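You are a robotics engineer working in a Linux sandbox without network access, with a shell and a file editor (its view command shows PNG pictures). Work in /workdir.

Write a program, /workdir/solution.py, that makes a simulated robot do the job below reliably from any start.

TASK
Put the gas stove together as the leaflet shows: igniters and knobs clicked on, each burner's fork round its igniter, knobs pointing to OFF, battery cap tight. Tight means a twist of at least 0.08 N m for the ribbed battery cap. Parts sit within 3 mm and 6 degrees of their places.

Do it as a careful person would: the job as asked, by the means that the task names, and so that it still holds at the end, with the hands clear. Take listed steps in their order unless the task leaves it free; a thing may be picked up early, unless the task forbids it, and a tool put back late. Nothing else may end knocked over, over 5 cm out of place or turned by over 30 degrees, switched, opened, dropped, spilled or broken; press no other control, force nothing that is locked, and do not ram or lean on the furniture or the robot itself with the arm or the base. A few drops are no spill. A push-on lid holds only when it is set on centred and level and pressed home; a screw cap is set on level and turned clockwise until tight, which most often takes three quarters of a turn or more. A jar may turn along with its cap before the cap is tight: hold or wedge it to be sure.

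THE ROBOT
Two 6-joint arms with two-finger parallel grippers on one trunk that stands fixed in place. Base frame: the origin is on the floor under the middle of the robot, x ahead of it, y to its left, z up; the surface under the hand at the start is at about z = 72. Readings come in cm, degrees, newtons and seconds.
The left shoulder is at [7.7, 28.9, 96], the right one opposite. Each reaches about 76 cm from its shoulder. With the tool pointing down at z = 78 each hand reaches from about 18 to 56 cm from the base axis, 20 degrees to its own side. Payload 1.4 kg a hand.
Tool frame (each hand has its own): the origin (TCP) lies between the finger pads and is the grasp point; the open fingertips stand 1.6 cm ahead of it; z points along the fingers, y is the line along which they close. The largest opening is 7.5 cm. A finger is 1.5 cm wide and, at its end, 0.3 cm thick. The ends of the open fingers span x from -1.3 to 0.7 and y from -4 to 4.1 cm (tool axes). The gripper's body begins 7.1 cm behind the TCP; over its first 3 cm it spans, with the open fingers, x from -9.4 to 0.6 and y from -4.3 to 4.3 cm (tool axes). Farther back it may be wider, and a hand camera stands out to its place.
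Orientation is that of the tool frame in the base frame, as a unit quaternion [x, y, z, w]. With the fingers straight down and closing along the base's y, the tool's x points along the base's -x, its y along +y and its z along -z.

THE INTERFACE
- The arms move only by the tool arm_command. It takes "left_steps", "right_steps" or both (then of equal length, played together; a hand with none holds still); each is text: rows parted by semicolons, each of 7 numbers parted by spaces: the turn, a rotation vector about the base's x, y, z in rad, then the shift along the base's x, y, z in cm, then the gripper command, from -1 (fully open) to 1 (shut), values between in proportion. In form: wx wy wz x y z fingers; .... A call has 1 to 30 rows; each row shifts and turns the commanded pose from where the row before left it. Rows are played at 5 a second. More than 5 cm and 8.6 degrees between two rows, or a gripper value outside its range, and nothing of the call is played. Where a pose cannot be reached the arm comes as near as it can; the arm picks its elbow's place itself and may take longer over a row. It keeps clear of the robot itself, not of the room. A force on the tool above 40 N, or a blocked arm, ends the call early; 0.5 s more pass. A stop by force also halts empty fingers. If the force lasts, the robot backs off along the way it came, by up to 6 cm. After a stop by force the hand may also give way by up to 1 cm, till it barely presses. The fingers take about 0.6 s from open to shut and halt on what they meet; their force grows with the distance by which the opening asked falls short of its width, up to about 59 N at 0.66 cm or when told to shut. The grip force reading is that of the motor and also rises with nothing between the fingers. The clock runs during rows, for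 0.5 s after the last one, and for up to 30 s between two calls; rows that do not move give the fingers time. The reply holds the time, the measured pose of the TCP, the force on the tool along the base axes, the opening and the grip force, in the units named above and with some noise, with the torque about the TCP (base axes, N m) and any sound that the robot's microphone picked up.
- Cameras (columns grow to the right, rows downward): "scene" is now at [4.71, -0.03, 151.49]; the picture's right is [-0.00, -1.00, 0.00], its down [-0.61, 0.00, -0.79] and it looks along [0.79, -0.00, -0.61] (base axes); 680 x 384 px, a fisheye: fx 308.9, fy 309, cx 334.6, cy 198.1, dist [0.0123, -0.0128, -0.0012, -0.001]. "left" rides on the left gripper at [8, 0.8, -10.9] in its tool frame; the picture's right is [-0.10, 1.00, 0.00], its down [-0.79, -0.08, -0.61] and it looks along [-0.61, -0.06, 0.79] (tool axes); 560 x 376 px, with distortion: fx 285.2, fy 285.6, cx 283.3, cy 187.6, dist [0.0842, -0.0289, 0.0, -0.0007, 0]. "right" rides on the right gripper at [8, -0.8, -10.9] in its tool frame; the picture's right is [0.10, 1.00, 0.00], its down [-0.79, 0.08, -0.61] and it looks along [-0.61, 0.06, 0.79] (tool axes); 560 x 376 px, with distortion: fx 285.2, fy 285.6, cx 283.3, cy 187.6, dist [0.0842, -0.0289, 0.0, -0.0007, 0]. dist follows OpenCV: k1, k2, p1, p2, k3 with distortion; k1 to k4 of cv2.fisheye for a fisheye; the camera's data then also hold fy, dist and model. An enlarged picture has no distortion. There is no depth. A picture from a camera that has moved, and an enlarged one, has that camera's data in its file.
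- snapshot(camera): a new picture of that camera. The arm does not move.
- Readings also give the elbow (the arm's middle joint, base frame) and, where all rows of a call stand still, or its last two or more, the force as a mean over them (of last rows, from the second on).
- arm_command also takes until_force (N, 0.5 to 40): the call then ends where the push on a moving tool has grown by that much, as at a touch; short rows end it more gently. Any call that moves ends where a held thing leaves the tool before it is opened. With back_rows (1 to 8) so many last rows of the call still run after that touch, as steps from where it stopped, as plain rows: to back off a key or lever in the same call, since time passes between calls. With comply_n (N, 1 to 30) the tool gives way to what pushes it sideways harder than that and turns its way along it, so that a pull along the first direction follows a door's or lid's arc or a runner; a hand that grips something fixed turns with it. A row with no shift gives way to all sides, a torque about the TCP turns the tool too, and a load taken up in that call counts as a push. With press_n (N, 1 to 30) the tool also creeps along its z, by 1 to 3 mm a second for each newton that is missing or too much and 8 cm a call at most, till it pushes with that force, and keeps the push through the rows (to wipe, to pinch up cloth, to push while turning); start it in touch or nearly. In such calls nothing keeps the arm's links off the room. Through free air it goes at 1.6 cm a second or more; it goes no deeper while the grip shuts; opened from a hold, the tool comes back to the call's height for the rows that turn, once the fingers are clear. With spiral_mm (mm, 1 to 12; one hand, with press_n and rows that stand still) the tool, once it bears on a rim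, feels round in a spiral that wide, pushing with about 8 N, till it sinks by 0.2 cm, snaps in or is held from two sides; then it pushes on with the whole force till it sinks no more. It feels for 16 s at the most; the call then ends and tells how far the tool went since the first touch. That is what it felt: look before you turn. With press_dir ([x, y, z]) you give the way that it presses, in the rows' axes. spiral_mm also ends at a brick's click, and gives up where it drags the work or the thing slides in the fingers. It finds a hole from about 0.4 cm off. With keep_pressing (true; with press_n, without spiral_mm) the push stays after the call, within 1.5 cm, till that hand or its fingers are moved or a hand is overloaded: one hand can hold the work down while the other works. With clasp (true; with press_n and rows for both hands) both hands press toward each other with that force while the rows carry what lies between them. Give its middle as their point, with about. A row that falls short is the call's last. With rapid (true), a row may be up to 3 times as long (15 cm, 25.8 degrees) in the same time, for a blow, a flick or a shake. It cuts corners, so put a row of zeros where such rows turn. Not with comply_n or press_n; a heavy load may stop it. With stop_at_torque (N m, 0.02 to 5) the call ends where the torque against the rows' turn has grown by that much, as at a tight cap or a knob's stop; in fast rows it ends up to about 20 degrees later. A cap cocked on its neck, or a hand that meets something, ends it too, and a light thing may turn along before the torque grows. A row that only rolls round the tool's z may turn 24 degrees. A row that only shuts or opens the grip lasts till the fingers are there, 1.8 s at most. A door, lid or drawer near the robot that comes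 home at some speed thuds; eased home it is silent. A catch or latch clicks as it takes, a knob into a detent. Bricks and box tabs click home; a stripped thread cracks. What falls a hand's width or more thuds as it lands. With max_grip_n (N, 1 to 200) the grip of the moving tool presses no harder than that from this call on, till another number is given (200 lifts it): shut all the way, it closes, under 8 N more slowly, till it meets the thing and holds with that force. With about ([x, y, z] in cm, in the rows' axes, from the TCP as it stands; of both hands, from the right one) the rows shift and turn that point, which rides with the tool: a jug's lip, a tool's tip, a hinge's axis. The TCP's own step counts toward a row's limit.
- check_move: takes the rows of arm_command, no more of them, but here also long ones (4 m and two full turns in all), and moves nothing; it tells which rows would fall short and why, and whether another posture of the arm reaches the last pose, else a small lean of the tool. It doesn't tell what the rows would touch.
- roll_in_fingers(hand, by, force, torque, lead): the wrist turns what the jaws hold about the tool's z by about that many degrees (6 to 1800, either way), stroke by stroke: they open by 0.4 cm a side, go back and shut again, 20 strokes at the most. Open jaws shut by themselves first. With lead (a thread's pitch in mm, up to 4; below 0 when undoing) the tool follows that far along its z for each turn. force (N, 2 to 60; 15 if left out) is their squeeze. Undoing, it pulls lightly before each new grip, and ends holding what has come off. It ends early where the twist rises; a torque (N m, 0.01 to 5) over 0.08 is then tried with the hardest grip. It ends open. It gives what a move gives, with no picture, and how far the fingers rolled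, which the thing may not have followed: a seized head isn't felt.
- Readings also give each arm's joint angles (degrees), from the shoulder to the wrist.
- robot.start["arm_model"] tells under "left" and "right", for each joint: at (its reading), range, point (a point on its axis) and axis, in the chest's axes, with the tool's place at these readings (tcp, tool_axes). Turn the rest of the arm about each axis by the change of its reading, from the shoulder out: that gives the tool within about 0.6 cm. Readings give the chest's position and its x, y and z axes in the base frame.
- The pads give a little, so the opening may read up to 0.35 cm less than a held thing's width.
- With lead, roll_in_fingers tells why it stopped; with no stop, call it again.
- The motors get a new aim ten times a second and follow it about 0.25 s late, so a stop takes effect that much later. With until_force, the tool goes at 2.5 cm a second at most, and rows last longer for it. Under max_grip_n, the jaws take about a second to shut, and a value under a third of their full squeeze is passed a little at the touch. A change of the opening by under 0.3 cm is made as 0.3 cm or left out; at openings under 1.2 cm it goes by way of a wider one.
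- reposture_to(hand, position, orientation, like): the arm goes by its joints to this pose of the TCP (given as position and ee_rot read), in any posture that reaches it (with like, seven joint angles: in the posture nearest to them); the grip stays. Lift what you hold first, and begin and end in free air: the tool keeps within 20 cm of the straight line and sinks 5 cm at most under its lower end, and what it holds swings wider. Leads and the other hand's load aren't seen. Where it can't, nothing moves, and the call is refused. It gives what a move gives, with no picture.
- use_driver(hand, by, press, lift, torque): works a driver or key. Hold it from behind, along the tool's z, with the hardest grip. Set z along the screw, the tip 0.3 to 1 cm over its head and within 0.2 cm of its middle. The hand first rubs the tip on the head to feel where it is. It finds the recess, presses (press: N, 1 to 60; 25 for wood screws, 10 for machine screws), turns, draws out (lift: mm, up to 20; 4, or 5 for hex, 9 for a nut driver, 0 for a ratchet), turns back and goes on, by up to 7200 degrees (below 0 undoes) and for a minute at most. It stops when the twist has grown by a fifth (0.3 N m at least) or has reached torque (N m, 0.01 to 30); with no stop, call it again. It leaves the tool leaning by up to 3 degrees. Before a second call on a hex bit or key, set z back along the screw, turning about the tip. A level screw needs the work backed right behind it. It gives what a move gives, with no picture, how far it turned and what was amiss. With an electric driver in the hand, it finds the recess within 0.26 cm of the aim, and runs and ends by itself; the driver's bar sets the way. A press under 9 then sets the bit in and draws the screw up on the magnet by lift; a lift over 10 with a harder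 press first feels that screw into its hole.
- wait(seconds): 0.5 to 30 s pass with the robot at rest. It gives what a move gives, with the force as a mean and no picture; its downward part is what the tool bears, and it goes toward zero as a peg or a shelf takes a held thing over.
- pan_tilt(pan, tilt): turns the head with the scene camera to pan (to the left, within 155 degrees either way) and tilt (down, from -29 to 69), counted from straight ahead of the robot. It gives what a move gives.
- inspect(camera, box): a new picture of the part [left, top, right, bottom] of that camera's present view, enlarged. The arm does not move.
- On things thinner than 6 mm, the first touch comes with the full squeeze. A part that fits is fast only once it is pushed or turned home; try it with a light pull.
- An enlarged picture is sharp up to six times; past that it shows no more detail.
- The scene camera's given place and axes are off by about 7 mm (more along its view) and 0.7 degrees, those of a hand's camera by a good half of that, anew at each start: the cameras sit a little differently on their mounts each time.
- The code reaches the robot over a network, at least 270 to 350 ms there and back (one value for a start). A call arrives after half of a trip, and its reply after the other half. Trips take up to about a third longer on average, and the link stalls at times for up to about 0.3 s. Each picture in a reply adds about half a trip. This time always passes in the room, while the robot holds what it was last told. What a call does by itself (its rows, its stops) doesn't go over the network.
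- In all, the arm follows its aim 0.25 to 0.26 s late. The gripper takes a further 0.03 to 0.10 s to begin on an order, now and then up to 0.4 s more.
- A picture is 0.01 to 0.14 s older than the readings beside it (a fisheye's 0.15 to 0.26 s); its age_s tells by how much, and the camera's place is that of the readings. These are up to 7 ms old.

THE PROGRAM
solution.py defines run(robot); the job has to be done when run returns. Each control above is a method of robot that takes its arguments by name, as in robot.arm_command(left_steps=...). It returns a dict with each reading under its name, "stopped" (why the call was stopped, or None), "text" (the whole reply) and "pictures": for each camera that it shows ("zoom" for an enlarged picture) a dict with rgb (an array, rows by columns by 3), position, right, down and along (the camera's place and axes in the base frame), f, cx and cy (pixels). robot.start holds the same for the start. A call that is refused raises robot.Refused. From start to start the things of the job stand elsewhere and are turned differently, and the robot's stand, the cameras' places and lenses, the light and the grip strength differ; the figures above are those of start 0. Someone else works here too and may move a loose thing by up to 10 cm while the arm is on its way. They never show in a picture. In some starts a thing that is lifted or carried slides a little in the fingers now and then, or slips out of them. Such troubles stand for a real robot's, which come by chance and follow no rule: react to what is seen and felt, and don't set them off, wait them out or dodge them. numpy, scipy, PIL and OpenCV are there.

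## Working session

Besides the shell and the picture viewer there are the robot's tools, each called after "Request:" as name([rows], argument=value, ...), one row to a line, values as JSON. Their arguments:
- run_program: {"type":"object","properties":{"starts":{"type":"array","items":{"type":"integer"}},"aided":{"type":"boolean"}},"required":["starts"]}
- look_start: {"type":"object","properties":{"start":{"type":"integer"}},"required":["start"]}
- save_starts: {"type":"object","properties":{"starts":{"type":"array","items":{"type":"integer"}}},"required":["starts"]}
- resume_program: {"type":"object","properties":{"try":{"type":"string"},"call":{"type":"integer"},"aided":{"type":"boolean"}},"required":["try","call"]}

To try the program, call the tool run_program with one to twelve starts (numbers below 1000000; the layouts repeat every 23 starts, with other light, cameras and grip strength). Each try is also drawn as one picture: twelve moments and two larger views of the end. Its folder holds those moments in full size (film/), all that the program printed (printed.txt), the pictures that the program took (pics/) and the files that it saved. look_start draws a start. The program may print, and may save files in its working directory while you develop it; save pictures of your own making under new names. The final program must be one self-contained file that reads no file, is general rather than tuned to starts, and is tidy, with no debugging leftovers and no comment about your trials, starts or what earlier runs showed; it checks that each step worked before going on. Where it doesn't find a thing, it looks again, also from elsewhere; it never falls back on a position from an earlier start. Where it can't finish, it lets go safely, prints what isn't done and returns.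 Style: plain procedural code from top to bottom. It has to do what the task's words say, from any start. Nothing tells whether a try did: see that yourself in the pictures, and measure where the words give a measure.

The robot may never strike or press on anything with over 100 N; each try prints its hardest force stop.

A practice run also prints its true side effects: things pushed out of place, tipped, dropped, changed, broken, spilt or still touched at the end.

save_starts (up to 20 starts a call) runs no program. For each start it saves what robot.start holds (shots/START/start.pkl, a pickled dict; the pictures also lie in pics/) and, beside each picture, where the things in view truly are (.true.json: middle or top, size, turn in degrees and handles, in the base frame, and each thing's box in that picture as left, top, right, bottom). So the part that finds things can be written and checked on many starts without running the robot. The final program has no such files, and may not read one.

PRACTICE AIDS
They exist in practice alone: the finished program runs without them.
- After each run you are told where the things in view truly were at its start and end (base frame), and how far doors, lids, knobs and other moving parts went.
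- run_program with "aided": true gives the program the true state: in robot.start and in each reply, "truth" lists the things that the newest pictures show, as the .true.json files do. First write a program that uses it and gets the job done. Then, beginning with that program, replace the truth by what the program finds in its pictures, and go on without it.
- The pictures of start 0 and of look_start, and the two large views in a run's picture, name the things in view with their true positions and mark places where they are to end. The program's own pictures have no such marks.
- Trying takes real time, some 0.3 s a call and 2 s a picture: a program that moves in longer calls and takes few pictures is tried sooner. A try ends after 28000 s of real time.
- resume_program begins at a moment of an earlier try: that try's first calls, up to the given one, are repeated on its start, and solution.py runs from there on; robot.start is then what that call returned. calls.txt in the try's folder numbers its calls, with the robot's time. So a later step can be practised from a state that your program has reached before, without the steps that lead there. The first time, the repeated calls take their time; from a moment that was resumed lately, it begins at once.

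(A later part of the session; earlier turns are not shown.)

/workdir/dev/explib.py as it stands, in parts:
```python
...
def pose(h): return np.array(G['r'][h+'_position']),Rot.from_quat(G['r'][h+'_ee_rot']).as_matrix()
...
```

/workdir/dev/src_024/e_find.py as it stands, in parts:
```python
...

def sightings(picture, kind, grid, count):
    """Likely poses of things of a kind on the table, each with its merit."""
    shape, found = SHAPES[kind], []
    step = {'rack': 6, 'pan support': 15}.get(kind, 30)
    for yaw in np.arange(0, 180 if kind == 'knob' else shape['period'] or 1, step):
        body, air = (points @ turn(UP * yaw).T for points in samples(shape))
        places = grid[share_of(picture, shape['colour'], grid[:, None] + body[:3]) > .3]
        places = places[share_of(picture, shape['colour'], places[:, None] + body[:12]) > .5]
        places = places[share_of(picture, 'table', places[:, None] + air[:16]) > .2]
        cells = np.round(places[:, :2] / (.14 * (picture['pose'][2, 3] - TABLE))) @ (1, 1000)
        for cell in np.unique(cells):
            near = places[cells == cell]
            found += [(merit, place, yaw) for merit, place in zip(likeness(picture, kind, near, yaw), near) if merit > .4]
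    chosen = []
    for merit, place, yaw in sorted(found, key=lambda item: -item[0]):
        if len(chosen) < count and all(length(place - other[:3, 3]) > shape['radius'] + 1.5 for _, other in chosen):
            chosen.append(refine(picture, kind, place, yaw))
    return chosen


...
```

Request:
run_program(starts=[2,4,5,10], aided=true)

```text
start 2: the program ran to its end; ended at 1701 s after 918 calls; force stops 5, the hardest at 40 N; side effects: none; picture: runs/027_start2/film.png
truly, at the start (base frame, cm): cream gas stove middle [56.4, 20.7, 75.9], turned -85.0 degrees; brass mixer tube middle [35.9, 30.2, 74.6], turned -96.0 degrees; drip ring middle [37.8, 66.5, 72.9], turned -108.0 degrees; large burner head middle [54.3, 49.0, 73.4], turned -90.0 degrees; large flame ring middle [43.1, 52.5, 72.6], turned -105.0 degrees; large burner cap middle [34.3, 51.6, 72.7], turned -83.0 degrees; black pan support middle [63.5, 66.0, 74.4], turned -53.0 degrees; chrome knob bezel middle [31.4, 42.4, 72.4], turned -98.0 degrees; brass mixer tube middle [33.9, 10.3, 74.6], turned -96.0 degrees; drip ring middle [36.8, -27.1, 72.9], turned -92.0 degrees; small burner head middle [55.5, -10.5, 73.4], turned -82.0 degrees; small flame ring middle [46.5, -12.3, 72.6], turned -78.0 degrees; small burner cap middle [32.1, -11.7, 72.7], turned -77.0 degrees; black pan support middle [55.1, -26.2, 74.4], turned -87.0 degrees; chrome knob bezel middle [35.4, -0.9, 72.4], turned -91.0 degrees; green igniter battery middle [34.9, 20.2, 75.1], turned -96.0 degrees
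truly, at the end (base frame, cm): cream gas stove middle [56.4, 20.7, 75.9], turned -85.0 degrees; drip ring middle [58.8, 32.2, 78.0], turned -159.0 degrees; large burner cap middle [58.9, 32.2, 81.0], turned -119.0 degrees; black pan support middle [58.7, 32.1, 80.6], turned -85.0 degrees; chrome knob bezel middle [47.0, 31.0, 78.6], turned -134.0 degrees; drip ring middle [60.7, 12.3, 78.0], turned -101.0 degrees; small burner head middle [60.0, 12.1, 78.6], turned -85.0 degrees; small flame ring middle [60.7, 12.2, 80.2], turned -50.0 degrees; small burner cap middle [60.6, 12.2, 81.0], turned -37.0 degrees; black pan support middle [60.6, 12.2, 80.6], turned -85.0 degrees; chrome knob bezel middle [48.9, 11.1, 78.6], turned -38.0 degrees; black stove knob middle [47.0, 31.0, 80.4], turned -85.0 degrees; white igniter middle [57.5, 12.0, 78.2], turned -86.0 degrees; black stove knob middle [48.9, 11.1, 80.4], turned -85.0 degrees; ribbed battery cap middle [48.0, 21.1, 79.5], turned 7.0 degrees
 after the stop); the commanded pose is now the measured one
Setback: stopped in row 7 (left hand): the force on the tool passed its limit at 40 N (the readings are from after the stop); the commanded pose is now the measured one
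93 SETBACK stopped in row 7 (left hand): the force on the tool passed its limit at 40 N (the readings are from after the stop); the commanded pose is now the measured one
Setback: stopped in row 8 (left hand): the force on the tool passed its limit at 40 N (the readings are from after the stop); the commanded pose is now the measured one
100 SETBACK stopped in row 8 (left hand): the force on the tool passed its limit at 40 N (the readings are from after the stop); the commanded pose is now the measured one
Not done: igniter
110 ==  1 igniter 1 t 451
132 ==  2 mixer tube -1 t 523
154 ==  3 mixer tube 1 t 585
175 ==  4 drip ring -1 t 647
242 ==  5 drip ring 1 t 789
302 ==  6 large burner head -1 t 949
328 ==  7 small burner head 1 t 1033
Setback: stopped in row 5 (left hand): the held thing left the tool; the commanded pose is now the measured one
338 SETBACK stopped in row 5 (left hand): the held thing left the tool; the commanded pose is now the measured one
369 ==  fetched t 1164
398 ==  8 large flame ring -1 t 1258
424 ==  9 small flame ring 1 t 1334
448 ==  10 large burner cap -1 t 1399
468 ==  11 small burner cap 1 t 1459
488 ==  12 bezel -1 t 1520
517 ==  13 bezel 1 t 1600
576 ==  14 battery 0 t 1795
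Not done: battery
600 ==  15 knob -1 t 1864
616 ==  fetched t 1904
646 ==  16 knob 1 t 1982
662 ==  fetched t 2025
691 ==  17 battery cap 0 t 2121
706 ==  fetched t 2163
719 ==  fetched t 2192
824 ==  18 pan support -1 t 3029
Setback: the pan support stands otherwise than it seemed
826 SETBACK the pan support stands otherwise than it seemed
847 ==  fetched t 3090
868 ==  19 pan support 1 t 3155
Setback: stopped in row 6 (left hand): the arm was blocked; the commanded pose is now the measured one
877 SETBACK stopped in row 6 (left hand): the arm was blocked; the commanded pose is now the measured one
Setback: the stove is not where it was
890 SETBACK the stove is not where it was
Setback: no pan support is to be seen
903 SETBACK no pan support is to be seen
Setback: no pan support is to be seen
908 SETBACK no pan support is to be seen
Setback: no pan support is to be seen
913 SETBACK no pan support is to be seen
Setback: no pan support is to be seen
918 SETBACK no pan support is to be seen
Not done: pan support
918 ==  end t 3291

start 4: the program ran to its end; ended at 1750 s after 915 calls; force stops 0; side effects: none; picture: runs/027_start4/film.png
truly, at the start (base frame, cm): cream gas stove middle [62.4, 6.0, 75.9], turned -92.0 degrees; brass mixer tube middle [41.0, 14.1, 74.6], turned -92.0 degrees; drip ring middle [44.5, 47.1, 72.9], turned -86.0 degrees; large burner head middle [60.3, 36.3, 73.4], turned -93.0 degrees; large flame ring middle [47.4, 33.1, 72.6], turned -86.0 degrees; large burner cap middle [38.3, 32.5, 72.7], turned -93.0 degrees; black pan support middle [62.3, 50.0, 74.4], turned -88.0 degrees; chrome knob bezel middle [43.5, 23.8, 72.4], turned -84.0 degrees; brass mixer tube middle [40.2, -5.9, 74.6], turned -92.0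 degrees; drip ring middle [40.0, -41.8, 72.9], turned -87.0 degrees; small burner head middle [58.1, -20.7, 73.4], turned -71.0 degrees; small flame ring middle [48.2, -26.4, 72.6], turned -96.0 degrees; small burner cap middle [36.0, -27.6, 72.7], turned -118.0 degrees; black pan support middle [61.7, -39.0, 74.4], turned -91.0 degrees; chrome knob bezel middle [37.7, -13.3, 72.4], turned -74.0 degrees; green igniter battery middle [40.6, 4.1, 75.1], turned -92.0 degrees
truly, at the end (base frame, cm): cream gas stove middle [62.4, 6.0, 75.9], turned -92.0 degrees; drip ring middle [66.3, 16.9, 78.0], turned -106.0 degrees; large burner head middle [65.5, 17.0, 78.6], turned -93.0 degrees; large flame ring middle [66.1, 17.0, 80.2], turned -103.0 degrees; large burner cap middle [66.2, 16.9, 81.0], turned -114.0 degrees; black pan support middle [66.2, 17.0, 80.6], turned 178.0 degrees; chrome knob bezel middle [54.5, 17.5, 78.6], turned -89.0 degrees; brass mixer tube middle [65.6, -2.9, 77.2], turned -66.0 degrees; drip ring middle [65.7, -3.0, 78.0], turned -144.0 degrees; small burner head middle [51.0, -9.1, 79.6], turned -90.0 degrees; small flame ring middle [65.6, -2.5, 77.4], turned -37.0 degrees; small burner cap middle [65.3, -3.1, 79.9], turned -124.0 degrees; black pan support middle [65.6, -3.0, 80.6], turned -2.0 degrees; chrome knob bezel middle [53.9, -2.5, 78.6], turned -73.0 degrees; white igniter middle [62.6, 17.2, 78.2], turned -70.0 degrees; black stove knob middle [53.8, -2.5, 80.4], turned -92.0 degrees
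38 ==  0 igniter -1 t 185
60 ==  1 igniter 1 t 251
89 ==  2 mixer tube -1 t 346
110 ==  3 mixer tube 1 t 417
144 ==  4 drip ring -1 t 533
165 ==  5 drip ring 1 t 595
191 ==  6 large burner head -1 t 674
216 ==  7 small burner head 1 t 745
230 ==  fetched t 792
245 ==  fetched t 845
258 ==  fetched t 909
271 ==  fetched t 980
286 ==  fetched t 1051
301 ==  fetched t 1118
315 ==  fetched t 1182
328 ==  fetched t 1233
341 ==  fetched t 1281
Not done: small burner head
341 ==  8 large flame ring -1 t 1281
367 ==  9 small flame ring 1 t 1358
Not done: small flame ring
395 ==  10 large burner cap -1 t 1443
Setback: stopped in row 6 (left hand): the held thing left the tool; the commanded pose is now the measured one
404 SETBACK stopped in row 6 (left hand): the held thing left the tool; the commanded pose is now the measured one
439 ==  11 small burner cap 1 t 1559
455 ==  fetched t 1598
Not done: small burner cap
478 ==  12 bezel -1 t 1653
502 ==  13 bezel 1 t 1710
525 ==  14 battery 0 t 1768
547 ==  15 knob -1 t 1828
560 ==  fetched t 1858
Setback: the knob does not click
592 SETBACK the knob does not click
Setback: the knob does not click
615 SETBACK the knob does not click
Setback: the knob does not click
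633 SETBACK the knob does not click
Setback: the knob does not click
656 SETBACK the knob does not click
Setback: the knob does not click
674 SETBACK the knob does not click
Not done: knob
683 ==  16 knob 1 t 2412
Setback: the knob is not where it was
687 SETBACK the knob is not where it was
730 ==  17 battery cap 0 t 2546
745 ==  fetched t 2601
866 ==  18 pan support -1 t 3203
890 ==  19 pan support 1 t 3273
914 ==  end t 3343

start 5: the program ran to its end; ended at 1618 s after 838 calls; force stops 0; side effects: none; picture: runs/027_start5/film.png
truly, at the start (base frame, cm): cream gas stove middle [61.5, 2.7, 75.9], turned -90.0 degrees; brass mixer tube middle [44.6, 9.4, 74.6], turned -92.0 degrees; drip ring middle [41.5, 51.6, 72.9], turned -100.0 degrees; large burner head middle [60.4, 30.1, 73.4], turned -110.0 degrees; large flame ring middle [49.5, 32.8, 72.6], turned -58.0 degrees; large burner cap middle [38.4, 35.4, 72.7], turned -104.0 degrees; black pan support middle [65.0, 50.9, 74.4], turned -81.0 degrees; chrome knob bezel middle [35.4, 20.5, 72.4], turned -112.0 degrees; brass mixer tube middle [43.9, -10.6, 74.6], turned -92.0 degrees; drip ring middle [41.5, -37.9, 72.9], turned -78.0 degrees; small burner head middle [60.2, -23.8, 73.4], turned -88.0 degrees; small flame ring middle [48.2, -24.0, 72.6], turned -83.0 degrees; small burner cap middle [36.5, -23.7, 72.7], turned -98.0 degrees; black pan support middle [61.7, -37.1, 74.4], turned -95.0 degrees; chrome knob bezel middle [35.0, -8.5, 72.4], turned -96.0 degrees; green igniter battery middle [44.2, -0.6, 75.1], turned -92.0 degrees
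truly, at the end (base frame, cm): cream gas stove middle [61.5, 2.7, 75.9], turned -90.0 degrees; drip ring middle [64.8, 13.9, 78.0], turned -124.0 degrees; large burner head middle [64.1, 14.0, 78.6], turned -89.0 degrees; large flame ring middle [64.7, 14.0, 80.2], turned -77.0 degrees; large burner cap middle [64.7, 14.0, 81.0], turned -128.0 degrees; black pan support middle [64.8, 14.0, 80.6], turned -180.0 degrees; chrome knob bezel middle [53.1, 13.8, 78.6], turned -114.0 degrees; drip ring middle [64.9, -6.0, 78.0], turned -116.0 degrees; small burner head middle [64.2, -6.0, 78.6], turned -91.0 degrees; small flame ring middle [64.8, -6.1, 80.2], turned -68.0 degrees; small burner cap middle [64.8, -6.1, 81.0], turned -137.0 degrees; black pan support middle [65.0, -6.1, 80.6], turned 0.0 degrees; chrome knob bezel middle [53.2, -6.2, 78.6], turned -108.0 degrees; white igniter middle [61.1, 13.9, 78.2], turned -74.0 degrees; black stove knob middle [53.1, 13.8, 80.4], turned -90.0 degrees; white igniter middle [61.9, -6.1, 78.2], turned -101.0 degrees
38 ==  0 igniter -1 t 186
63 ==  1 igniter 1 t 261
88 ==  2 mixer tube -1 t 347
115 ==  3 mixer tube 1 t 432
141 ==  4 drip ring -1 t 518
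162 ==  5 drip ring 1 t 585
Setback: the drip ring stands otherwise than it seemed
165 SETBACK the drip ring stands otherwise than it seemed
200 ==  6 large burner head -1 t 695
229 ==  7 small burner head 1 t 773
243 ==  fetched t 830
264 ==  8 large flame ring -1 t 915
294 ==  9 small flame ring 1 t 1029
317 ==  10 large burner cap -1 t 1109
340 ==  11 small burner cap 1 t 1184
364 ==  12 bezel -1 t 1259
388 ==  13 bezel 1 t 1336
413 ==  14 battery 0 t 1423
436 ==  15 knob -1 t 1500
452 ==  fetched t 1550
486 ==  16 knob 1 t 1643
Setback: the fingers do not get round the knob
495 SETBACK the fingers do not get round the knob
516 ==  fetched t 1724
550 ==  17 battery cap 0 t 1812
Setback: the pan support is not where it was
552 SETBACK the pan support is not where it was
Setback: the fingers do not get round the battery cap
567 SETBACK the fingers do not get round the battery cap
Setback: the battery cap is not where it was
576 SETBACK the battery cap is not where it was
605 ==  fetched t 1926
620 ==  fetched t 1956
788 ==  18 pan support -1 t 2695
815 ==  19 pan support 1 t 2765
837 ==  end t 2841

start 10: the program ran to its end; ended at 5866 s after 3010 calls; force stops 3, the hardest at 40 N; side effects: none; picture: runs/027_start10/film.png
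truly, at the start (base frame, cm): cream gas stove middle [41.3, 38.2, 75.9], turned -94.0 degrees; brass mixer tube middle [20.7, 51.5, 74.6], turned -88.0 degrees; drip ring middle [24.4, 82.8, 72.9], turned -93.0 degrees; large burner head middle [43.9, 70.5, 73.4], turned -92.0 degrees; large flame ring middle [33.5, 66.8, 72.6], turned -88.0 degrees; large burner cap middle [24.3, 67.8, 72.7], turned -62.0 degrees; black pan support middle [46.4, 86.4, 74.4], turned -100.0 degrees; chrome knob bezel middle [21.2, 59.2, 72.4], turned -111.0 degrees; brass mixer tube middle [21.3, 31.5, 74.6], turned -88.0 degrees; drip ring middle [25.3, -8.4, 72.9], turned -99.0 degrees; small burner head middle [43.9, 9.8, 73.4], turned -80.0 degrees; small flame ring middle [29.5, 10.1, 72.6], turned -104.0 degrees; small burner cap middle [21.8, 13.6, 72.7], turned -108.0 degrees; black pan support middle [46.2, -3.8, 74.4], turned -96.0 degrees; chrome knob bezel middle [20.3, 24.0, 72.4], turned -83.0 degrees; green igniter battery middle [21.0, 41.5, 75.1], turned -88.0 degrees
truly, at the end (base frame, cm): cream gas stove middle [43.4, 48.0, 75.9], turned -81.0 degrees; brass mixer tube middle [20.7, 51.5, 74.6], turned -88.0 degrees; drip ring middle [44.9, 59.5, 78.0], turned -150.0 degrees; large burner head middle [42.8, 73.0, 73.4], turned -103.0 degrees; black pan support middle [45.0, 59.5, 80.6], turned -81.0 degrees; chrome knob bezel middle [33.4, 57.6, 78.6], turned -169.0 degrees; brass mixer tube middle [21.3, 31.5, 74.6], turned -88.0 degrees; drip ring middle [25.3, -8.4, 72.9], turned -99.0 degrees; small burner head middle [47.2, 39.6, 78.6], turned -80.0 degrees; small flame ring middle [47.8, 39.7, 80.2], turned -76.0 degrees; small burner cap middle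 [21.8, 13.6, 72.7], turned -108.0 degrees; black pan support middle [36.8, -23.4, 74.4], turned -124.0 degrees; chrome knob bezel middle [20.3, 24.0, 72.4], turned -83.0 degrees; green igniter battery middle [21.0, 41.5, 75.1], turned -88.0 degrees; black stove knob middle [56.6, 65.0, 73.3], turned -99.0 degrees; black stove knob middle [60.8, 8.9, 73.3], turned -60.0 degrees
ck: no battery is to be seen
2510 SETBACK no battery is to be seen
Setback: no battery is to be seen
2541 SETBACK no battery is to be seen
Setback: no battery is to be seen
2572 SETBACK no battery is to be seen
Setback: no battery is to be seen
2603 SETBACK no battery is to be seen
Not done: battery
2603 ==  15 knob -1 t 5813
Setback: the knob is out of reach
2603 SETBACK the knob is out of reach
Setback: the knob is out of reach
2603 SETBACK the knob is out of reach
Setback: the knob is out of reach
2603 SETBACK the knob is out of reach
Setback: the knob is out of reach
2603 SETBACK the knob is out of reach
Setback: the knob is out of reach
2603 SETBACK the knob is out of reach
Setback: the knob is out of reach
2603 SETBACK the knob is out of reach
Not done: knob
2603 ==  16 knob 1 t 5831
Setback: the knob is out of reach
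2603 SETBACK the knob is out of reach
Setback: the knob is out of reach
2603 SETBACK the knob is out of reach
Setback: the knob is out of reach
2603 SETBACK the knob is out of reach
Setback: the knob is out of reach
2603 SETBACK the knob is out of reach
Setback: the knob is out of reach
2603 SETBACK the knob is out of reach
Setback: the knob is out of reach
2603 SETBACK the knob is out of reach
Not done: knob
2603 ==  17 battery cap 0 t 5849
2746 ==  18 pan support -1 t 6486
Setback: stopped in row 6 (left hand): the arm was blocked; the commanded pose is now the measured one
2755 SETBACK stopped in row 6 (left hand): the arm was blocked; the commanded pose is now the measured one
Setback: the pan support has slid in the fingers
2765 SETBACK the pan support has slid in the fingers
Setback: the pan support is not where it was
2774 SETBACK the pan support is not where it was
Setback: stopped in row 6 (left hand): the arm was blocked; the commanded pose is now the measured one
2820 SETBACK stopped in row 6 (left hand): the arm was blocked; the commanded pose is now the measured one
2838 ==  19 pan support 1 t 6667
Setback: the pan support is not where it was
2840 SETBACK the pan support is not where it was
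Setback: no pan support is to be seen
2878 SETBACK no pan support is to be seen
Setback: no pan support is to be seen
2909 SETBACK no pan support is to be seen
Setback: no pan support is to be seen
2940 SETBACK no pan support is to be seen
Setback: no pan support is to be seen
2971 SETBACK no pan support is to be seen
Setback: no pan support is to be seen
3002 SETBACK no pan support is to be seen
Not done: pan support
3002 ==  end t 7057
```

```bash
cd /workdir; grep -v "^[234]|" runs/027_start2/notes.txt | sed -n 18,110p | cut -c1-170
```

```text
1|39 errors [-0.15,-0.65,-0.81,0.72,-1.28,0.03,-0.38,0.21,0.12,0.16,-2.88,-0.62,-0.21,0.09,-0.,-0.,-0.,-0.,0.3,-0.66,0.38]
0|39 ==  0 igniter -1 t 187
1|39 plan igniter False 7.67 left 5.00
1|42 thing igniter 0.87 [0.01,-0.26,-0.,-0.09,0.68,-0.01] 0.98
1|44 thing igniter 0.93 [-0.04,-0.05,-0.,-0.03,0.,-0.05] 0.92
1|45 down [-0.02,0.39,0.05,-0.,-0.02,-0.11] [-2.2,0.5,1.8]
1|47 gripped 0.90 [-0.09,-0.38,-0.05,-0.02,0.07,-0.11] gap -0.11
1|50 held 0.56 [-0.93,-0.03,0.08,-0.03,-0.21,0.01]
1|50 held 0.65 [-1.06,-0.38,0.07,-0.16,-0.21,0.12]
1|50 held 0.74 [0.18,-29.16,-2.28,1.76,0.34,1.5]
1|51 stove 0.95 [-0.1,0.01,0.1,0.06,-0.,-0.01] [0.28,0.54,0.29,0.12,0.08,0.14]
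1|57    aimed off [-0.54,0.02,-0.24] turn [0.34,-25.02,-0.73] F [7.,-1.,-0.] w 0.90 
1|59 stove 0.95 [-0.03,-0.11,-0.11,0.14,-0.08,0.07] [0.29,0.61,0.3,0.11,0.07,0.15]
1|59    entered off [-0.47,0.03,0.1] turn [0.05,-25.19,-0.6] F [1.,-0.,-0.] w 0.90 
1|60    pushed 16 off [-1.18,-0.25,-1.99] turn [-0.83,-23.38,-0.4] F [4.,-1.,-2.] w 0.90 
1|61    pushed 20 off [-1.37,-0.23,-2.04] turn [-0.81,-23.27,-0.39] F [-3.,1.,-3.] w 0.90 
1|62    pushed 24 off [-1.16,-0.33,-1.4] turn [-1.02,-23.81,-0.26] F [-3.,1.,-2.] w 0.90 
1|63    pushed 28 off [-1.04,-0.3,-1.75] turn [-0.91,-23.71,-0.41] F [6.,-1.,-1.] w 0.90 
1|64    pushed 32 off [-0.13,-0.43,-0.36] turn [-1.07,-25.53,-0.43] F [5.,-0.,-0.] w 0.90 
1|65    pushed 36 off [-1.21,-0.34,-2.11] turn [-0.83,-23.14,-0.61] F [4.,0.,-3.] w 0.90 
0|65 SETBACK the igniter does not click
1|70 held 0.54 [1.53,-1.15,0.38,-0.56,-0.39,-0.1]
1|70 held 0.45 [2.51,6.91,-1.44,0.7,-0.48,1.3]
1|70 held 0.39 [6.57,-0.95,-6.99,0.7,-0.14,1.41]
1|71 stove 0.94 [-0.03,0.17,0.15,-0.19,0.2,-0.09] [0.61,0.66,0.42,0.12,0.16,0.22]
1|72 STOP stopped in row 8 (left hand): the force on the tool passed its limit at 40 N (the readings are from after the stop); the commanded pose is now the measured one
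0|72 SETBACK stopped in row 8 (left hand): the force on the tool passed its limit at 40 N (the readings are from after the stop); the commanded pose is now the measured o
1|77 held 0.38 [1.19,-0.59,0.39,0.25,0.06,0.1]
1|77 held 0.47 [4.64,1.95,-0.24,0.62,-0.61,-0.13]
1|77 held 0.14 [6.08,1.18,-3.13,0.63,-0.48,-0.06]
1|78 stove 0.92 [-0.07,0.15,0.07,-0.18,0.16,-0.04] [0.88,0.73,0.49,0.13,0.19,0.22]
1|79 STOP stopped in row 3 (left hand): the force on the tool passed its limit at 40 N (the readings are from after the stop); the commanded pose is now the measured one
0|79 SETBACK stopped in row 3 (left hand): the force on the tool passed its limit at 40 N (the readings are from after the stop); the commanded pose is now the measured o
1|84 held 0.66 [0.6,1.87,0.14,0.37,-0.16,0.17]
1|84 held 0.64 [0.56,2.07,0.13,0.45,-0.16,-0.03]
1|84 held 0.69 [0.27,1.59,1.62,0.33,-0.2,0.28]
1|85 stove 0.95 [-0.05,0.12,0.05,-0.19,0.15,-0.06] [0.91,0.77,0.5,0.13,0.21,0.23]
1|86 STOP stopped in row 8 (left hand): the force on the tool passed its limit at 40 N (the readings are from after the stop); the commanded pose is now the measured one
0|86 SETBACK stopped in row 8 (left hand): the force on the tool passed its limit at 40 N (the readings are from after the stop); the commanded pose is now the measured o
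1|91 held 0.35 [1.6,-1.82,0.7,0.18,0.01,0.06]
1|91 held 0.51 [4.47,-0.92,0.75,-0.02,-0.39,0.17]
1|91 held 0.42 [8.96,-2.3,-1.07,-0.16,-0.35,0.46]
1|92 stove 0.91 [-0.04,0.14,-0.01,-0.2,0.15,-0.06] [0.72,0.72,0.46,0.13,0.18,0.23]
1|93 STOP stopped in row 7 (left hand): the force on the tool passed its limit at 40 N (the readings are from after the stop); the commanded pose is now the measured one
0|93 SETBACK stopped in row 7 (left hand): the force on the tool passed its limit at 40 N (the readings are from after the stop); the commanded pose is now the measured o
1|98 held 0.47 [1.94,-0.23,0.87,0.13,0.12,-0.]
1|98 held 0.53 [2.07,-0.,0.68,0.25,0.15,-0.24]
1|98 held 0.28 [2.55,1.4,-3.96,0.3,-0.28,-0.05]
1|99 stove 0.92 [-0.01,0.05,-0.01,-0.15,0.21,-0.03] [1.14,0.77,0.53,0.14,0.23,0.23]
1|100 STOP stopped in row 8 (left hand): the force on the tool passed its limit at 40 N (the readings are from after the stop); the commanded pose is now the measured one
0|100 SETBACK stopped in row 8 (left hand): the force on the tool passed its limit at 40 N (the readings are from after the stop); the commanded pose is now the measured 
0|110 ==  1 igniter 1 t 451
1|110 plan igniter False 21.06 left 20.00
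1|112 thing igniter 0.93 [-0.22,-0.08,-0.,0.02,0.52,-0.01] 0.98
1|114 thing igniter 0.92 [-0.11,-0.01,-0.,-0.02,0.02,-0.11] 0.87
1|115 down [0.43,0.73,-0.15,-0.21,0.05,-0.23] [-1.,0.8,2.3]
1|117 gripped 0.90 [-0.02,-0.85,-0.15,-0.31,0.09,-0.16] gap -0.25
1|120 held 0.88 [-0.04,-0.14,0.02,0.1,-0.01,-0.03]
1|121 stove 0.92 [-0.01,0.09,0.12,0.07,-0.15,0.07] [0.71,0.83,0.71,0.15,0.11,0.17]
1|123    aimed off [0.41,-0.03,2.12] turn [-0.24,-1.56,-0.1] F [5.,-2.,-0.] w 0.90 
1|125 stove 0.90 [-0.16,0.21,0.08,0.09,-0.03,0.03] [0.6,0.63,0.68,0.14,0.09,0.13]
1|125    entered off [-0.06,-0.02,0.14] turn [0.06,0.18,-0.01] F [-2.,1.,4.] w 0.90 
1|126    pushed 16 off [-0.05,0.08,0.31] turn [0.24,0.08,0.07] F [-10.,2.,-0.] w 0.90 
1|127 HEARD heard: snap
1|127    pushed 20 off [-0.03,0.01,0.14] turn [0.26,0.08,-0.04] F [3.,-1.,3.] w 0.90 
1|131 stove 0.90 [-0.13,-0.12,0.21,0.17,0.06,0.27] [0.68,0.76,0.71,0.15,0.11,0.16]
1|132 seated igniter 0.94 [0.68,-0.52,-0.02,-0.01,0.,0.06]
1|132    truth 
0|132 ==  2 mixer tube -1 t 523
1|132 plan mixer tube False 16.37 left 15.00
1|134 thing mixer tube 0.92 [0.02,0.34,0.,-0.09,0.62,-0.16] 0.43
1|136 thing mixer tube 0.93 [0.02,0.4,0.,0.04,-0.03,-0.08] 0.35
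1|137 down [-0.11,-0.09,0.2,-0.14,0.09,-0.11] [-1.8,-0.8,1.7]
1|139 gripped 1.67 [-0.05,0.09,0.22,-0.17,-0.08,-0.08] gap -0.11
1|142 held 0.86 [0.07,0.75,-0.03,0.02,-0.02,0.02]
1|143 stove 0.98 [-0.06,0.01,0.14,0.03,0.15,0.01] [0.45,0.76,0.44,0.14,0.08,0.13]
1|146    aimed off [0.25,0.02,2.46] turn [0.35,-0.89,-0.19] F [4.,-0.,-0.] w 1.67 
1|148 stove 0.95 [-0.13,0.1,0.16,0.01,0.15,-0.01] [0.43,0.67,0.45,0.14,0.06,0.12]
1|148    entered off [0.03,-0.01,1.04] turn [0.37,0.04,-0.2] F [-3.,-0.,1.] w 1.67 
1|149    lowered off [0.08,0.,0.09] turn [0.32,-0.16,-0.22] F [-1.,-0.,5.] w 1.67 
1|153 stove 0.97 [-0.04,-0.16,0.09,0.09,0.1,0.2] [0.46,0.73,0.45,0.14,0.08,0.13]
1|154 seated mixer tube 0.87 [-1.86,0.56,-0.,-0.03,-0.05,-0.06]
1|154    truth TRUE-EST z 0.00 tilt 0
0|154 ==  3 mixer tube 1 t 585
1|154 plan mixer tube False 26.09 left 25.00
1|156 thing mixer tube 0.79 [0.11,0.37,-0.,-0.03,0.35,-0.1] 0.49
1|158 thing mixer tube 0.93 [0.17,0.33,0.,0.1,0.07,-0.06] 0.43
1|159 down [0.29,-0.22,-0.24,-0.2,0.05,-0.08] [-0.6,0.9,1.7]
1|161 gripped 1.67 [0.2,-0.09,-0.36,-0.29,0.06,-0.05] gap -0.16
1|164 held 0.87 [-0.37,0.69,0.18,0.06,-0.02,-0.03]
1|165 stove 0.92 [-0.06,0.06,0.07,0.09,-0.1,0.1] [0.71,0.91,1.02,0.16,0.12,0.15]
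1|166    aimed off [0.2,0.05,2.58] turn [0.02,-0.85,-0.12] F [8.,-3.,0.] w 1.67 
1|168 stove 0.88 [-0.02,0.29,0.11,0.05,-0.03,0.02] [0.64,0.75,0.79,0.16,0.09,0.12]
```

View /workdir/runs/027_start5/film.png

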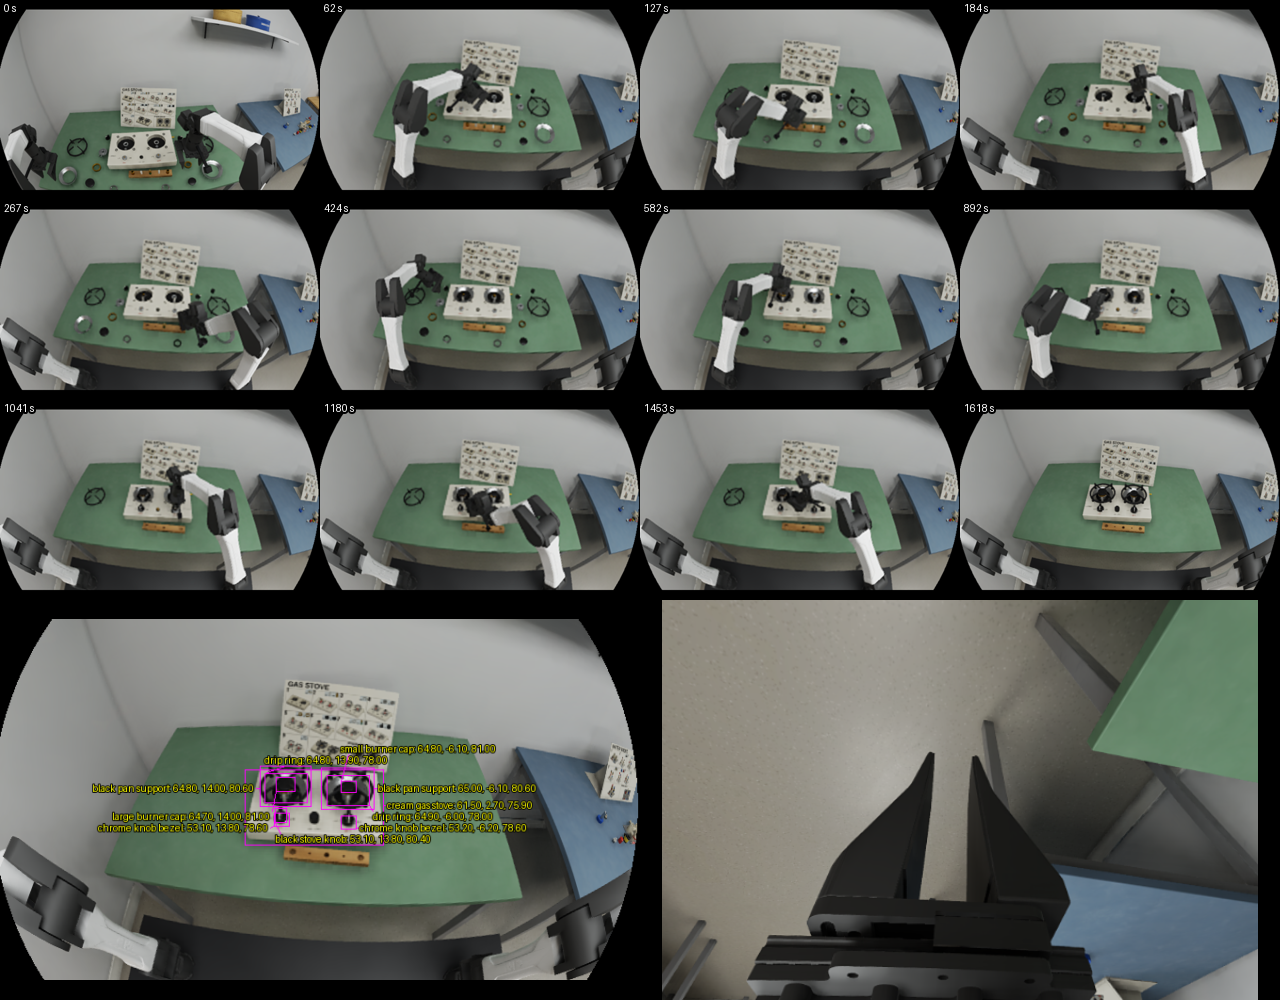

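```bash
cd /workdir/dev; python show.py 27_start2 4 340 50:r 50 51 59 70:r 70 120:r 120
```

```text
(no output)
```

View /tmp/m.png

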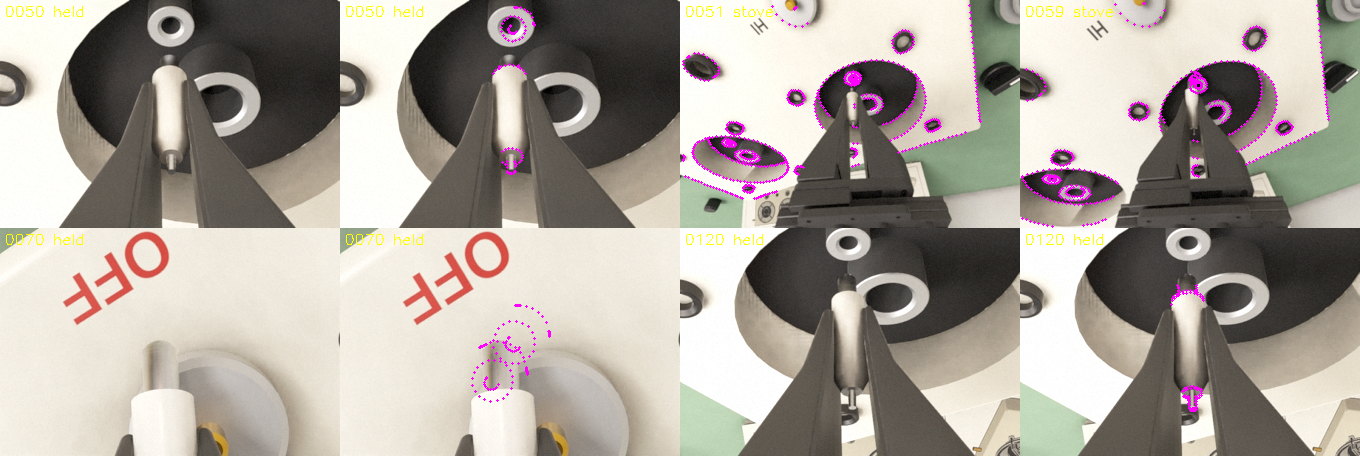

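```bash
cd /workdir; python - <<'EOF'
import re,glob
for d in sorted(glob.glob('runs/027*')):
    print(d);kind=None;last=None;out=''
    for l in open(d+'/notes.txt'):
        if ' plan ' in l: kind=' '.join(l.split()[2:-4]);tilt=l.split()[-1]
        if ' held ' in l and 'STOP' not in l and 'SETBACK' not in l:
            n=l.split()[0][2:];x=eval(l.split()[3]);s=l.split()[2]
            if n!=last: out+=f'\n  {n} {kind} {tilt[:-3]}:';last=n
            out+=f' {s} (%.0f deg, %.2f)'%(sum(a*a for a in x[:3])**.5,sum(a*a for a in x[3:])**.5)
    print(out)
EOF
```

```text
runs/027_start10

  1241 drip ring 52: 0.91 (5 deg, 0.26)
  1675 small burner head 0: 0.47 (2 deg, 0.24) 0.79 (5 deg, 0.21) 0.77 (5 deg, 0.21)
  1909 small flame ring 0: 0.75 (2 deg, 0.22) 0.74 (2 deg, 0.19) 0.89 (7 deg, 0.20)
  1917 small flame ring 0: 0.79 (3 deg, 0.03) 0.69 (4 deg, 0.05) 0.88 (8 deg, 0.05)
  1924 small flame ring 0: 0.79 (1 deg, 0.01) 0.76 (1 deg, 0.09) 0.84 (4 deg, 0.09)
  1930 small flame ring 0: 0.90 (2 deg, 0.01)
  2215 bezel 0: 0.85 (0 deg, 0.11)
  2614 battery cap 35: 0.78 (0 deg, 0.13) 0.76 (0 deg, 0.13) 0.79 (2 deg, 0.13)
  2622 battery cap 35: 0.77 (0 deg, 0.00) 0.78 (0 deg, 0.01) 0.82 (0 deg, 0.01)
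  2630 battery cap 35: 0.77 (0 deg, 0.00) 0.77 (0 deg, 0.01) 0.76 (0 deg, 0.01)
  2638 battery cap 35: 0.79 (0 deg, 0.00) 0.81 (0 deg, 0.01) 0.79 (1 deg, 0.01)
  2644 battery cap 35: 0.82 (0 deg, 0.01)
  2654 battery cap 35: 0.80 (0 deg, 0.00)
  2662 battery cap 35: 0.81 (0 deg, 0.01)
  2760 pan support 45: 0.18 (1 deg, 0.16) 0.23 (12 deg, 1.42) 0.20 (14 deg, 1.09)
  2825 pan support 40: 0.85 (0 deg, 0.09)
runs/027_start2

  50 igniter 5: 0.56 (1 deg, 0.21) 0.65 (1 deg, 0.29) 0.74 (29 deg, 2.34)
  70 igniter 5: 0.54 (2 deg, 0.69) 0.45 (7 deg, 1.55) 0.39 (10 deg, 1.58)
  77 igniter 5: 0.38 (1 deg, 0.28) 0.47 (5 deg, 0.88) 0.14 (7 deg, 0.79)
  84 igniter 5: 0.66 (2 deg, 0.44) 0.64 (2 deg, 0.48) 0.69 (2 deg, 0.48)
  91 igniter 5: 0.35 (3 deg, 0.19) 0.51 (5 deg, 0.43) 0.42 (9 deg, 0.60)
  98 igniter 5: 0.47 (2 deg, 0.18) 0.53 (2 deg, 0.38) 0.28 (5 deg, 0.41)
  120 igniter 20: 0.88 (0 deg, 0.10)
  142 mixer tube 15: 0.86 (1 deg, 0.03)
  164 mixer tube 25: 0.87 (1 deg, 0.07)
  233 drip ring 52: 0.54 (2 deg, 0.24) 0.82 (6 deg, 0.46)
  281 drip ring 52: 0.81 (7 deg, 0.18)
  293 drip ring 52: 0.88 (1 deg, 0.09)
  312 large burner head 15: 0.79 (0 deg, 0.28) 0.79 (0 deg, 0.30) 0.79 (0 deg, 0.30)
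  382 small burner head 25: 0.73 (1 deg, 0.32) 0.75 (1 deg, 0.24) 0.44 (30 deg, 1.08)
  408 large flame ring 15: 0.92 (0 deg, 0.27)
  415 large flame ring 15: 0.86 (2 deg, 0.05)
  436 small flame ring 30: 0.98 (0 deg, 0.37)
  458 large burner cap 20: 0.83 (0 deg, 0.18)
  478 small burner cap 30: 0.69 (0 deg, 0.30) 0.77 (0 deg, 0.20) 0.76 (0 deg, 0.20)
  499 bezel 0: 0.80 (0 deg, 0.16)
  507 bezel 0: 0.48 (2 deg, 0.09) 0.88 (11 deg, 0.21)
  529 bezel 0: 0.79 (1 deg, 0.28) 0.79 (1 deg, 0.28) 0.81 (1 deg, 0.28)
  543 bezel 0: 0.83 (1 deg, 0.05)
  557 bezel 0: 0.82 (5 deg, 0.09)
  564 bezel 0: 0.80 (2 deg, 0.04)
  588 battery 0: 0.86 (1 deg, 0.05)
  627 knob 0: 0.91 (1 deg, 0.21)
  635 knob 0: 0.88 (0 deg, 0.02)
  674 knob 25: 0.94 (1 deg, 0.11)
  734 battery cap 0: 0.71 (0 deg, 0.03) 0.71 (1 deg, 0.04) 0.71 (6 deg, 0.05)
  858 pan support 15: 0.86 (0 deg, 0.03)
  882 pan support 45: 0.86 (1 deg, 0.11)
runs/027_start4

  49 igniter 30: 0.84 (0 deg, 0.09)
  72 igniter 40: 0.89 (0 deg, 0.11)
  100 mixer tube 35: 0.86 (1 deg, 0.06)
  122 mixer tube 58: 0.67 (2 deg, 0.18) 0.78 (9 deg, 0.38) 0.92 (11 deg, 0.40)
  132 mixer tube 58: 0.70 (1 deg, 0.26) 0.72 (5 deg, 0.35) 0.93 (11 deg, 0.42)
  155 drip ring 52: 0.94 (4 deg, 0.32)
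  180 drip ring 52: 0.87 (2 deg, 0.56)
  204 large burner head 40: 0.87 (0 deg, 0.07)
  353 large flame ring 40: 0.96 (0 deg, 0.05)
  379 small flame ring 50: 0.76 (1 deg, 0.05) 0.78 (4 deg, 0.42) 0.72 (7 deg, 0.16)
  427 large burner cap 40: 0.71 (2 deg, 0.34) 0.73 (1 deg, 0.21) 0.51 (11 deg, 0.76)
  466 small burner cap 50: 0.76 (2 deg, 0.15) 0.53 (8 deg, 1.55) 0.70 (7 deg, 1.71)
  491 bezel 15: 0.88 (0 deg, 0.15)
  514 bezel 25: 0.87 (0 deg, 0.07)
  537 battery 20: 0.91 (0 deg, 0.06)
  572 knob 10: 0.85 (0 deg, 0.22)
  581 knob 10: 0.83 (0 deg, 0.02)
  597 knob 10: 0.79 (0 deg, 0.04) 0.82 (1 deg, 0.06) 0.82 (1 deg, 0.07)
  620 knob 10: 0.85 (0 deg, 0.01)
  638 knob 10: 0.85 (0 deg, 0.01)
  661 knob 10: 0.85 (0 deg, 0.00)
  710 knob 30: 0.88 (1 deg, 0.36)
  758 battery cap 20: 0.73 (0 deg, 0.06) 0.75 (1 deg, 0.06) 0.76 (1 deg, 0.07)
  878 pan support 40: 0.80 (0 deg, 0.08) 0.79 (0 deg, 0.08) 0.81 (0 deg, 0.09)
  904 pan support 45: 0.77 (0 deg, 0.06) 0.77 (0 deg, 0.06) 0.77 (0 deg, 0.06)
runs/027_start5

  50 igniter 30: 0.95 (1 deg, 0.02)
  75 igniter 35: 0.88 (1 deg, 0.09)
  100 mixer tube 35: 0.88 (1 deg, 0.10)
  128 mixer tube 45: 0.81 (0 deg, 0.08)
  152 drip ring 52: 0.89 (0 deg, 0.15)
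  190 drip ring 52: 0.79 (1 deg, 0.22) 0.78 (1 deg, 0.26) 0.79 (1 deg, 0.24)
  214 large burner head 35: 0.77 (2 deg, 0.02) 0.78 (2 deg, 0.02) 0.78 (2 deg, 0.02)
  254 small burner head 45: 0.82 (1 deg, 0.05)
  276 large flame ring 40: 0.94 (0 deg, 0.02)
  285 large flame ring 40: 0.90 (2 deg, 0.02)
  305 small flame ring 45: 0.95 (0 deg, 0.05)
  329 large burner cap 40: 0.67 (1 deg, 0.21) 0.67 (1 deg, 0.16) 0.43 (41 deg, 0.38)
  352 small burner cap 45: 0.81 (1 deg, 0.30)
  376 bezel 10: 0.86 (0 deg, 0.09)
  400 bezel 20: 0.84 (0 deg, 0.13)
  426 battery 20: 0.88 (0 deg, 0.05)
  464 knob 15: 0.90 (1 deg, 0.15)
  474 knob 15: 0.93 (0 deg, 0.02)
  528 knob 20: 0.93 (1 deg, 0.18)
  538 knob 20: 0.94 (0 deg, 0.02)
  631 battery cap 35: 0.75 (0 deg, 0.03) 0.72 (0 deg, 0.03) 0.74 (0 deg, 0.05)
  801 pan support 35: 0.85 (0 deg, 0.20)
  826 pan support 40: 0.77 (0 deg, 0.09) 0.78 (0 deg, 0.10) 0.78 (0 deg, 0.10)
```

```bash
cd /workdir; cat > dev/log.sh <<'EOF'
#!/bin/bash
# log.sh RUN from to [levels]
awk -F'|' -v a=$2 -v b=$3 -v L=${4:-1} '{split($2,x," "); if (x[1]>=a && x[1]<=b && $1<=L) print substr($2,1,165)}' /workdir/runs/0$1/notes.txt | grep -v "sighting" | sed 's/ (the readings are.*//; s/; the commanded pose.*//; s/\(stove 0[.0-9]* \[[^]]*\]\).*/\1/'
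EOF
chmod +x dev/log.sh; dev/log.sh 27_start2 175 302; dev/log.sh 27_start2 328 345
```

```text
175 seated mixer tube 0.92 [-1.68,0.62,-0.,-0.04,-0.04,-0.04]
175    truth TRUE-EST z 0.00 tilt 0
175 ==  4 drip ring -1 t 647
175 plan drip ring False 31.75 left 52.00
178 thing drip ring 0.90 [-0.49,0.85,0.,-0.56,-0.24,-0.52] -0.56
180 thing drip ring 0.90 [0.01,-0.03,0.,-0.06,0.08,-0.03] -0.59
180 short 1.29
190 short 0.22
195 short 0.06
195 down [0.38,-0.75,-0.33,0.11,0.12,0.3] [-0.5,-1.,1.8]
197 thick 0.74
202 thing drip ring 0.90 [-0.04,-0.12,0.,0.06,0.03,0.1] -0.49
202 short 1.36
203 short 0.25
210 short 0.32
218 short 0.18
228 down [0.15,-1.19,-0.34,0.06,0.33,0.33] [-0.5,-1.4,1.3]
230 gripped 0.65 [-1.79,-0.59,0.03,0.27,0.78,-0.04] gap 1.21
233 held 0.54 [-0.92,0.43,-1.39,-0.14,-0.19,0.02]
233 held 0.82 [-0.14,-1.32,-5.69,-0.38,0.09,-0.25]
234 stove 0.89 [-0.18,0.23,0.38,-0.1,0.15,-0.28]
235    aimed off [0.35,0.18,2.11] turn [0.64,-1.23,0.27] F [-3.,-2.,1.] w 0.65 
237 stove 0.83 [-0.14,0.52,0.06,-0.13,0.06,-0.39]
237    entered off [0.01,0.09,0.88] turn [0.26,-0.33,0.6] F [-1.,-1.,5.] w 0.65 
241 stove 0.88 [-0.2,0.44,0.25,-0.07,0.09,-0.23]
242 seated drip ring 0.80 [-0.2,0.14,0.,-0.04,0.,0.01]
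242    truth TRUE-EST z 0.00 tilt 0
242 ==  5 drip ring 1 t 789
242 plan drip ring False 35.72 left 52.00
244 thing drip ring 0.90 [0.22,0.54,-0.,0.3,0.14,-0.3] -0.30
246 thing drip ring 0.89 [0.03,0.1,-0.,-0.12,-0.11,0.03] -0.27
246 short 1.36
256 short 0.19
266 short 0.15
276 short 0.12
276 down [-0.71,0.68,-0.76,0.25,-0.08,0.44] [1.,-0.1,-1.1]
278 gripped 0.71 [-1.14,-1.16,-0.05,0.1,0.76,0.11] gap 1.24
281 held 0.81 [-0.13,3.77,-5.86,-0.15,0.03,-0.09]
282 stove 0.94 [-0.4,0.06,0.17,0.07,-0.27,0.14]
288    aimed off [0.23,0.04,1.88] turn [-0.23,-1.26,-0.32] F [-0.,1.,-2.] w 0.71 
290 stove 0.72 [-0.19,0.33,0.32,0.03,-0.23,0.04]
291    entered off [0.,-0.01,1.] turn [-0.55,-0.66,-0.41] F [-4.,-1.,4.] w 0.71 
293 held 0.88 [-0.71,-0.07,-0.06,-0.05,-0.01,0.07]
295    aimed off [0.29,0.15,2.06] turn [0.5,-0.8,-0.02] F [2.,1.,-2.] w 0.71 
297 stove 0.79 [-0.26,0.31,0.17,0.01,-0.31,0.02]
297    entered off [0.06,0.24,0.82] turn [0.6,0.21,0.3] F [-5.,-0.,4.] w 0.71 
301 stove 0.73 [-0.29,0.02,0.2,0.08,-0.25,0.24]
302 seated drip ring 0.81 [-0.17,0.04,0.02,-0.05,0.03,-0.06]
302    truth TRUE-EST z 0.00 tilt 0
302 ==  6 large burner head -1 t 949
302 plan large burner head False 21.37 left 15.00
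328 seated large burner head 0.79 [-0.1,-0.04,-0.55,-0.11,-0.06,0.01]
328    truth TRUE-EST z 0.04 tilt 0
328 ==  7 small burner head 1 t 1033
328 plan small burner head False 77.07 left 45.00
330 thing small burner head 0.82 [0.03,-0.13,0.86,0.51,0.18,0.22] 0.22
332 thing small burner head 0.89 [0.06,0.24,-0.02,-0.07,0.02,0.08] 0.30
335 down [0.24,-0.42,-0.07,-0.07,0.05,0.] [0.1,-0.4,5.3]
337 gripped 4.40 [-0.05,0.4,-0.17,-0.04,0.06,0.04] gap -0.02
338 STOP stopped in row 5 (left hand): the held thing left the tool
338 SETBACK stopped in row 5 (left hand): the held thing left the tool
```

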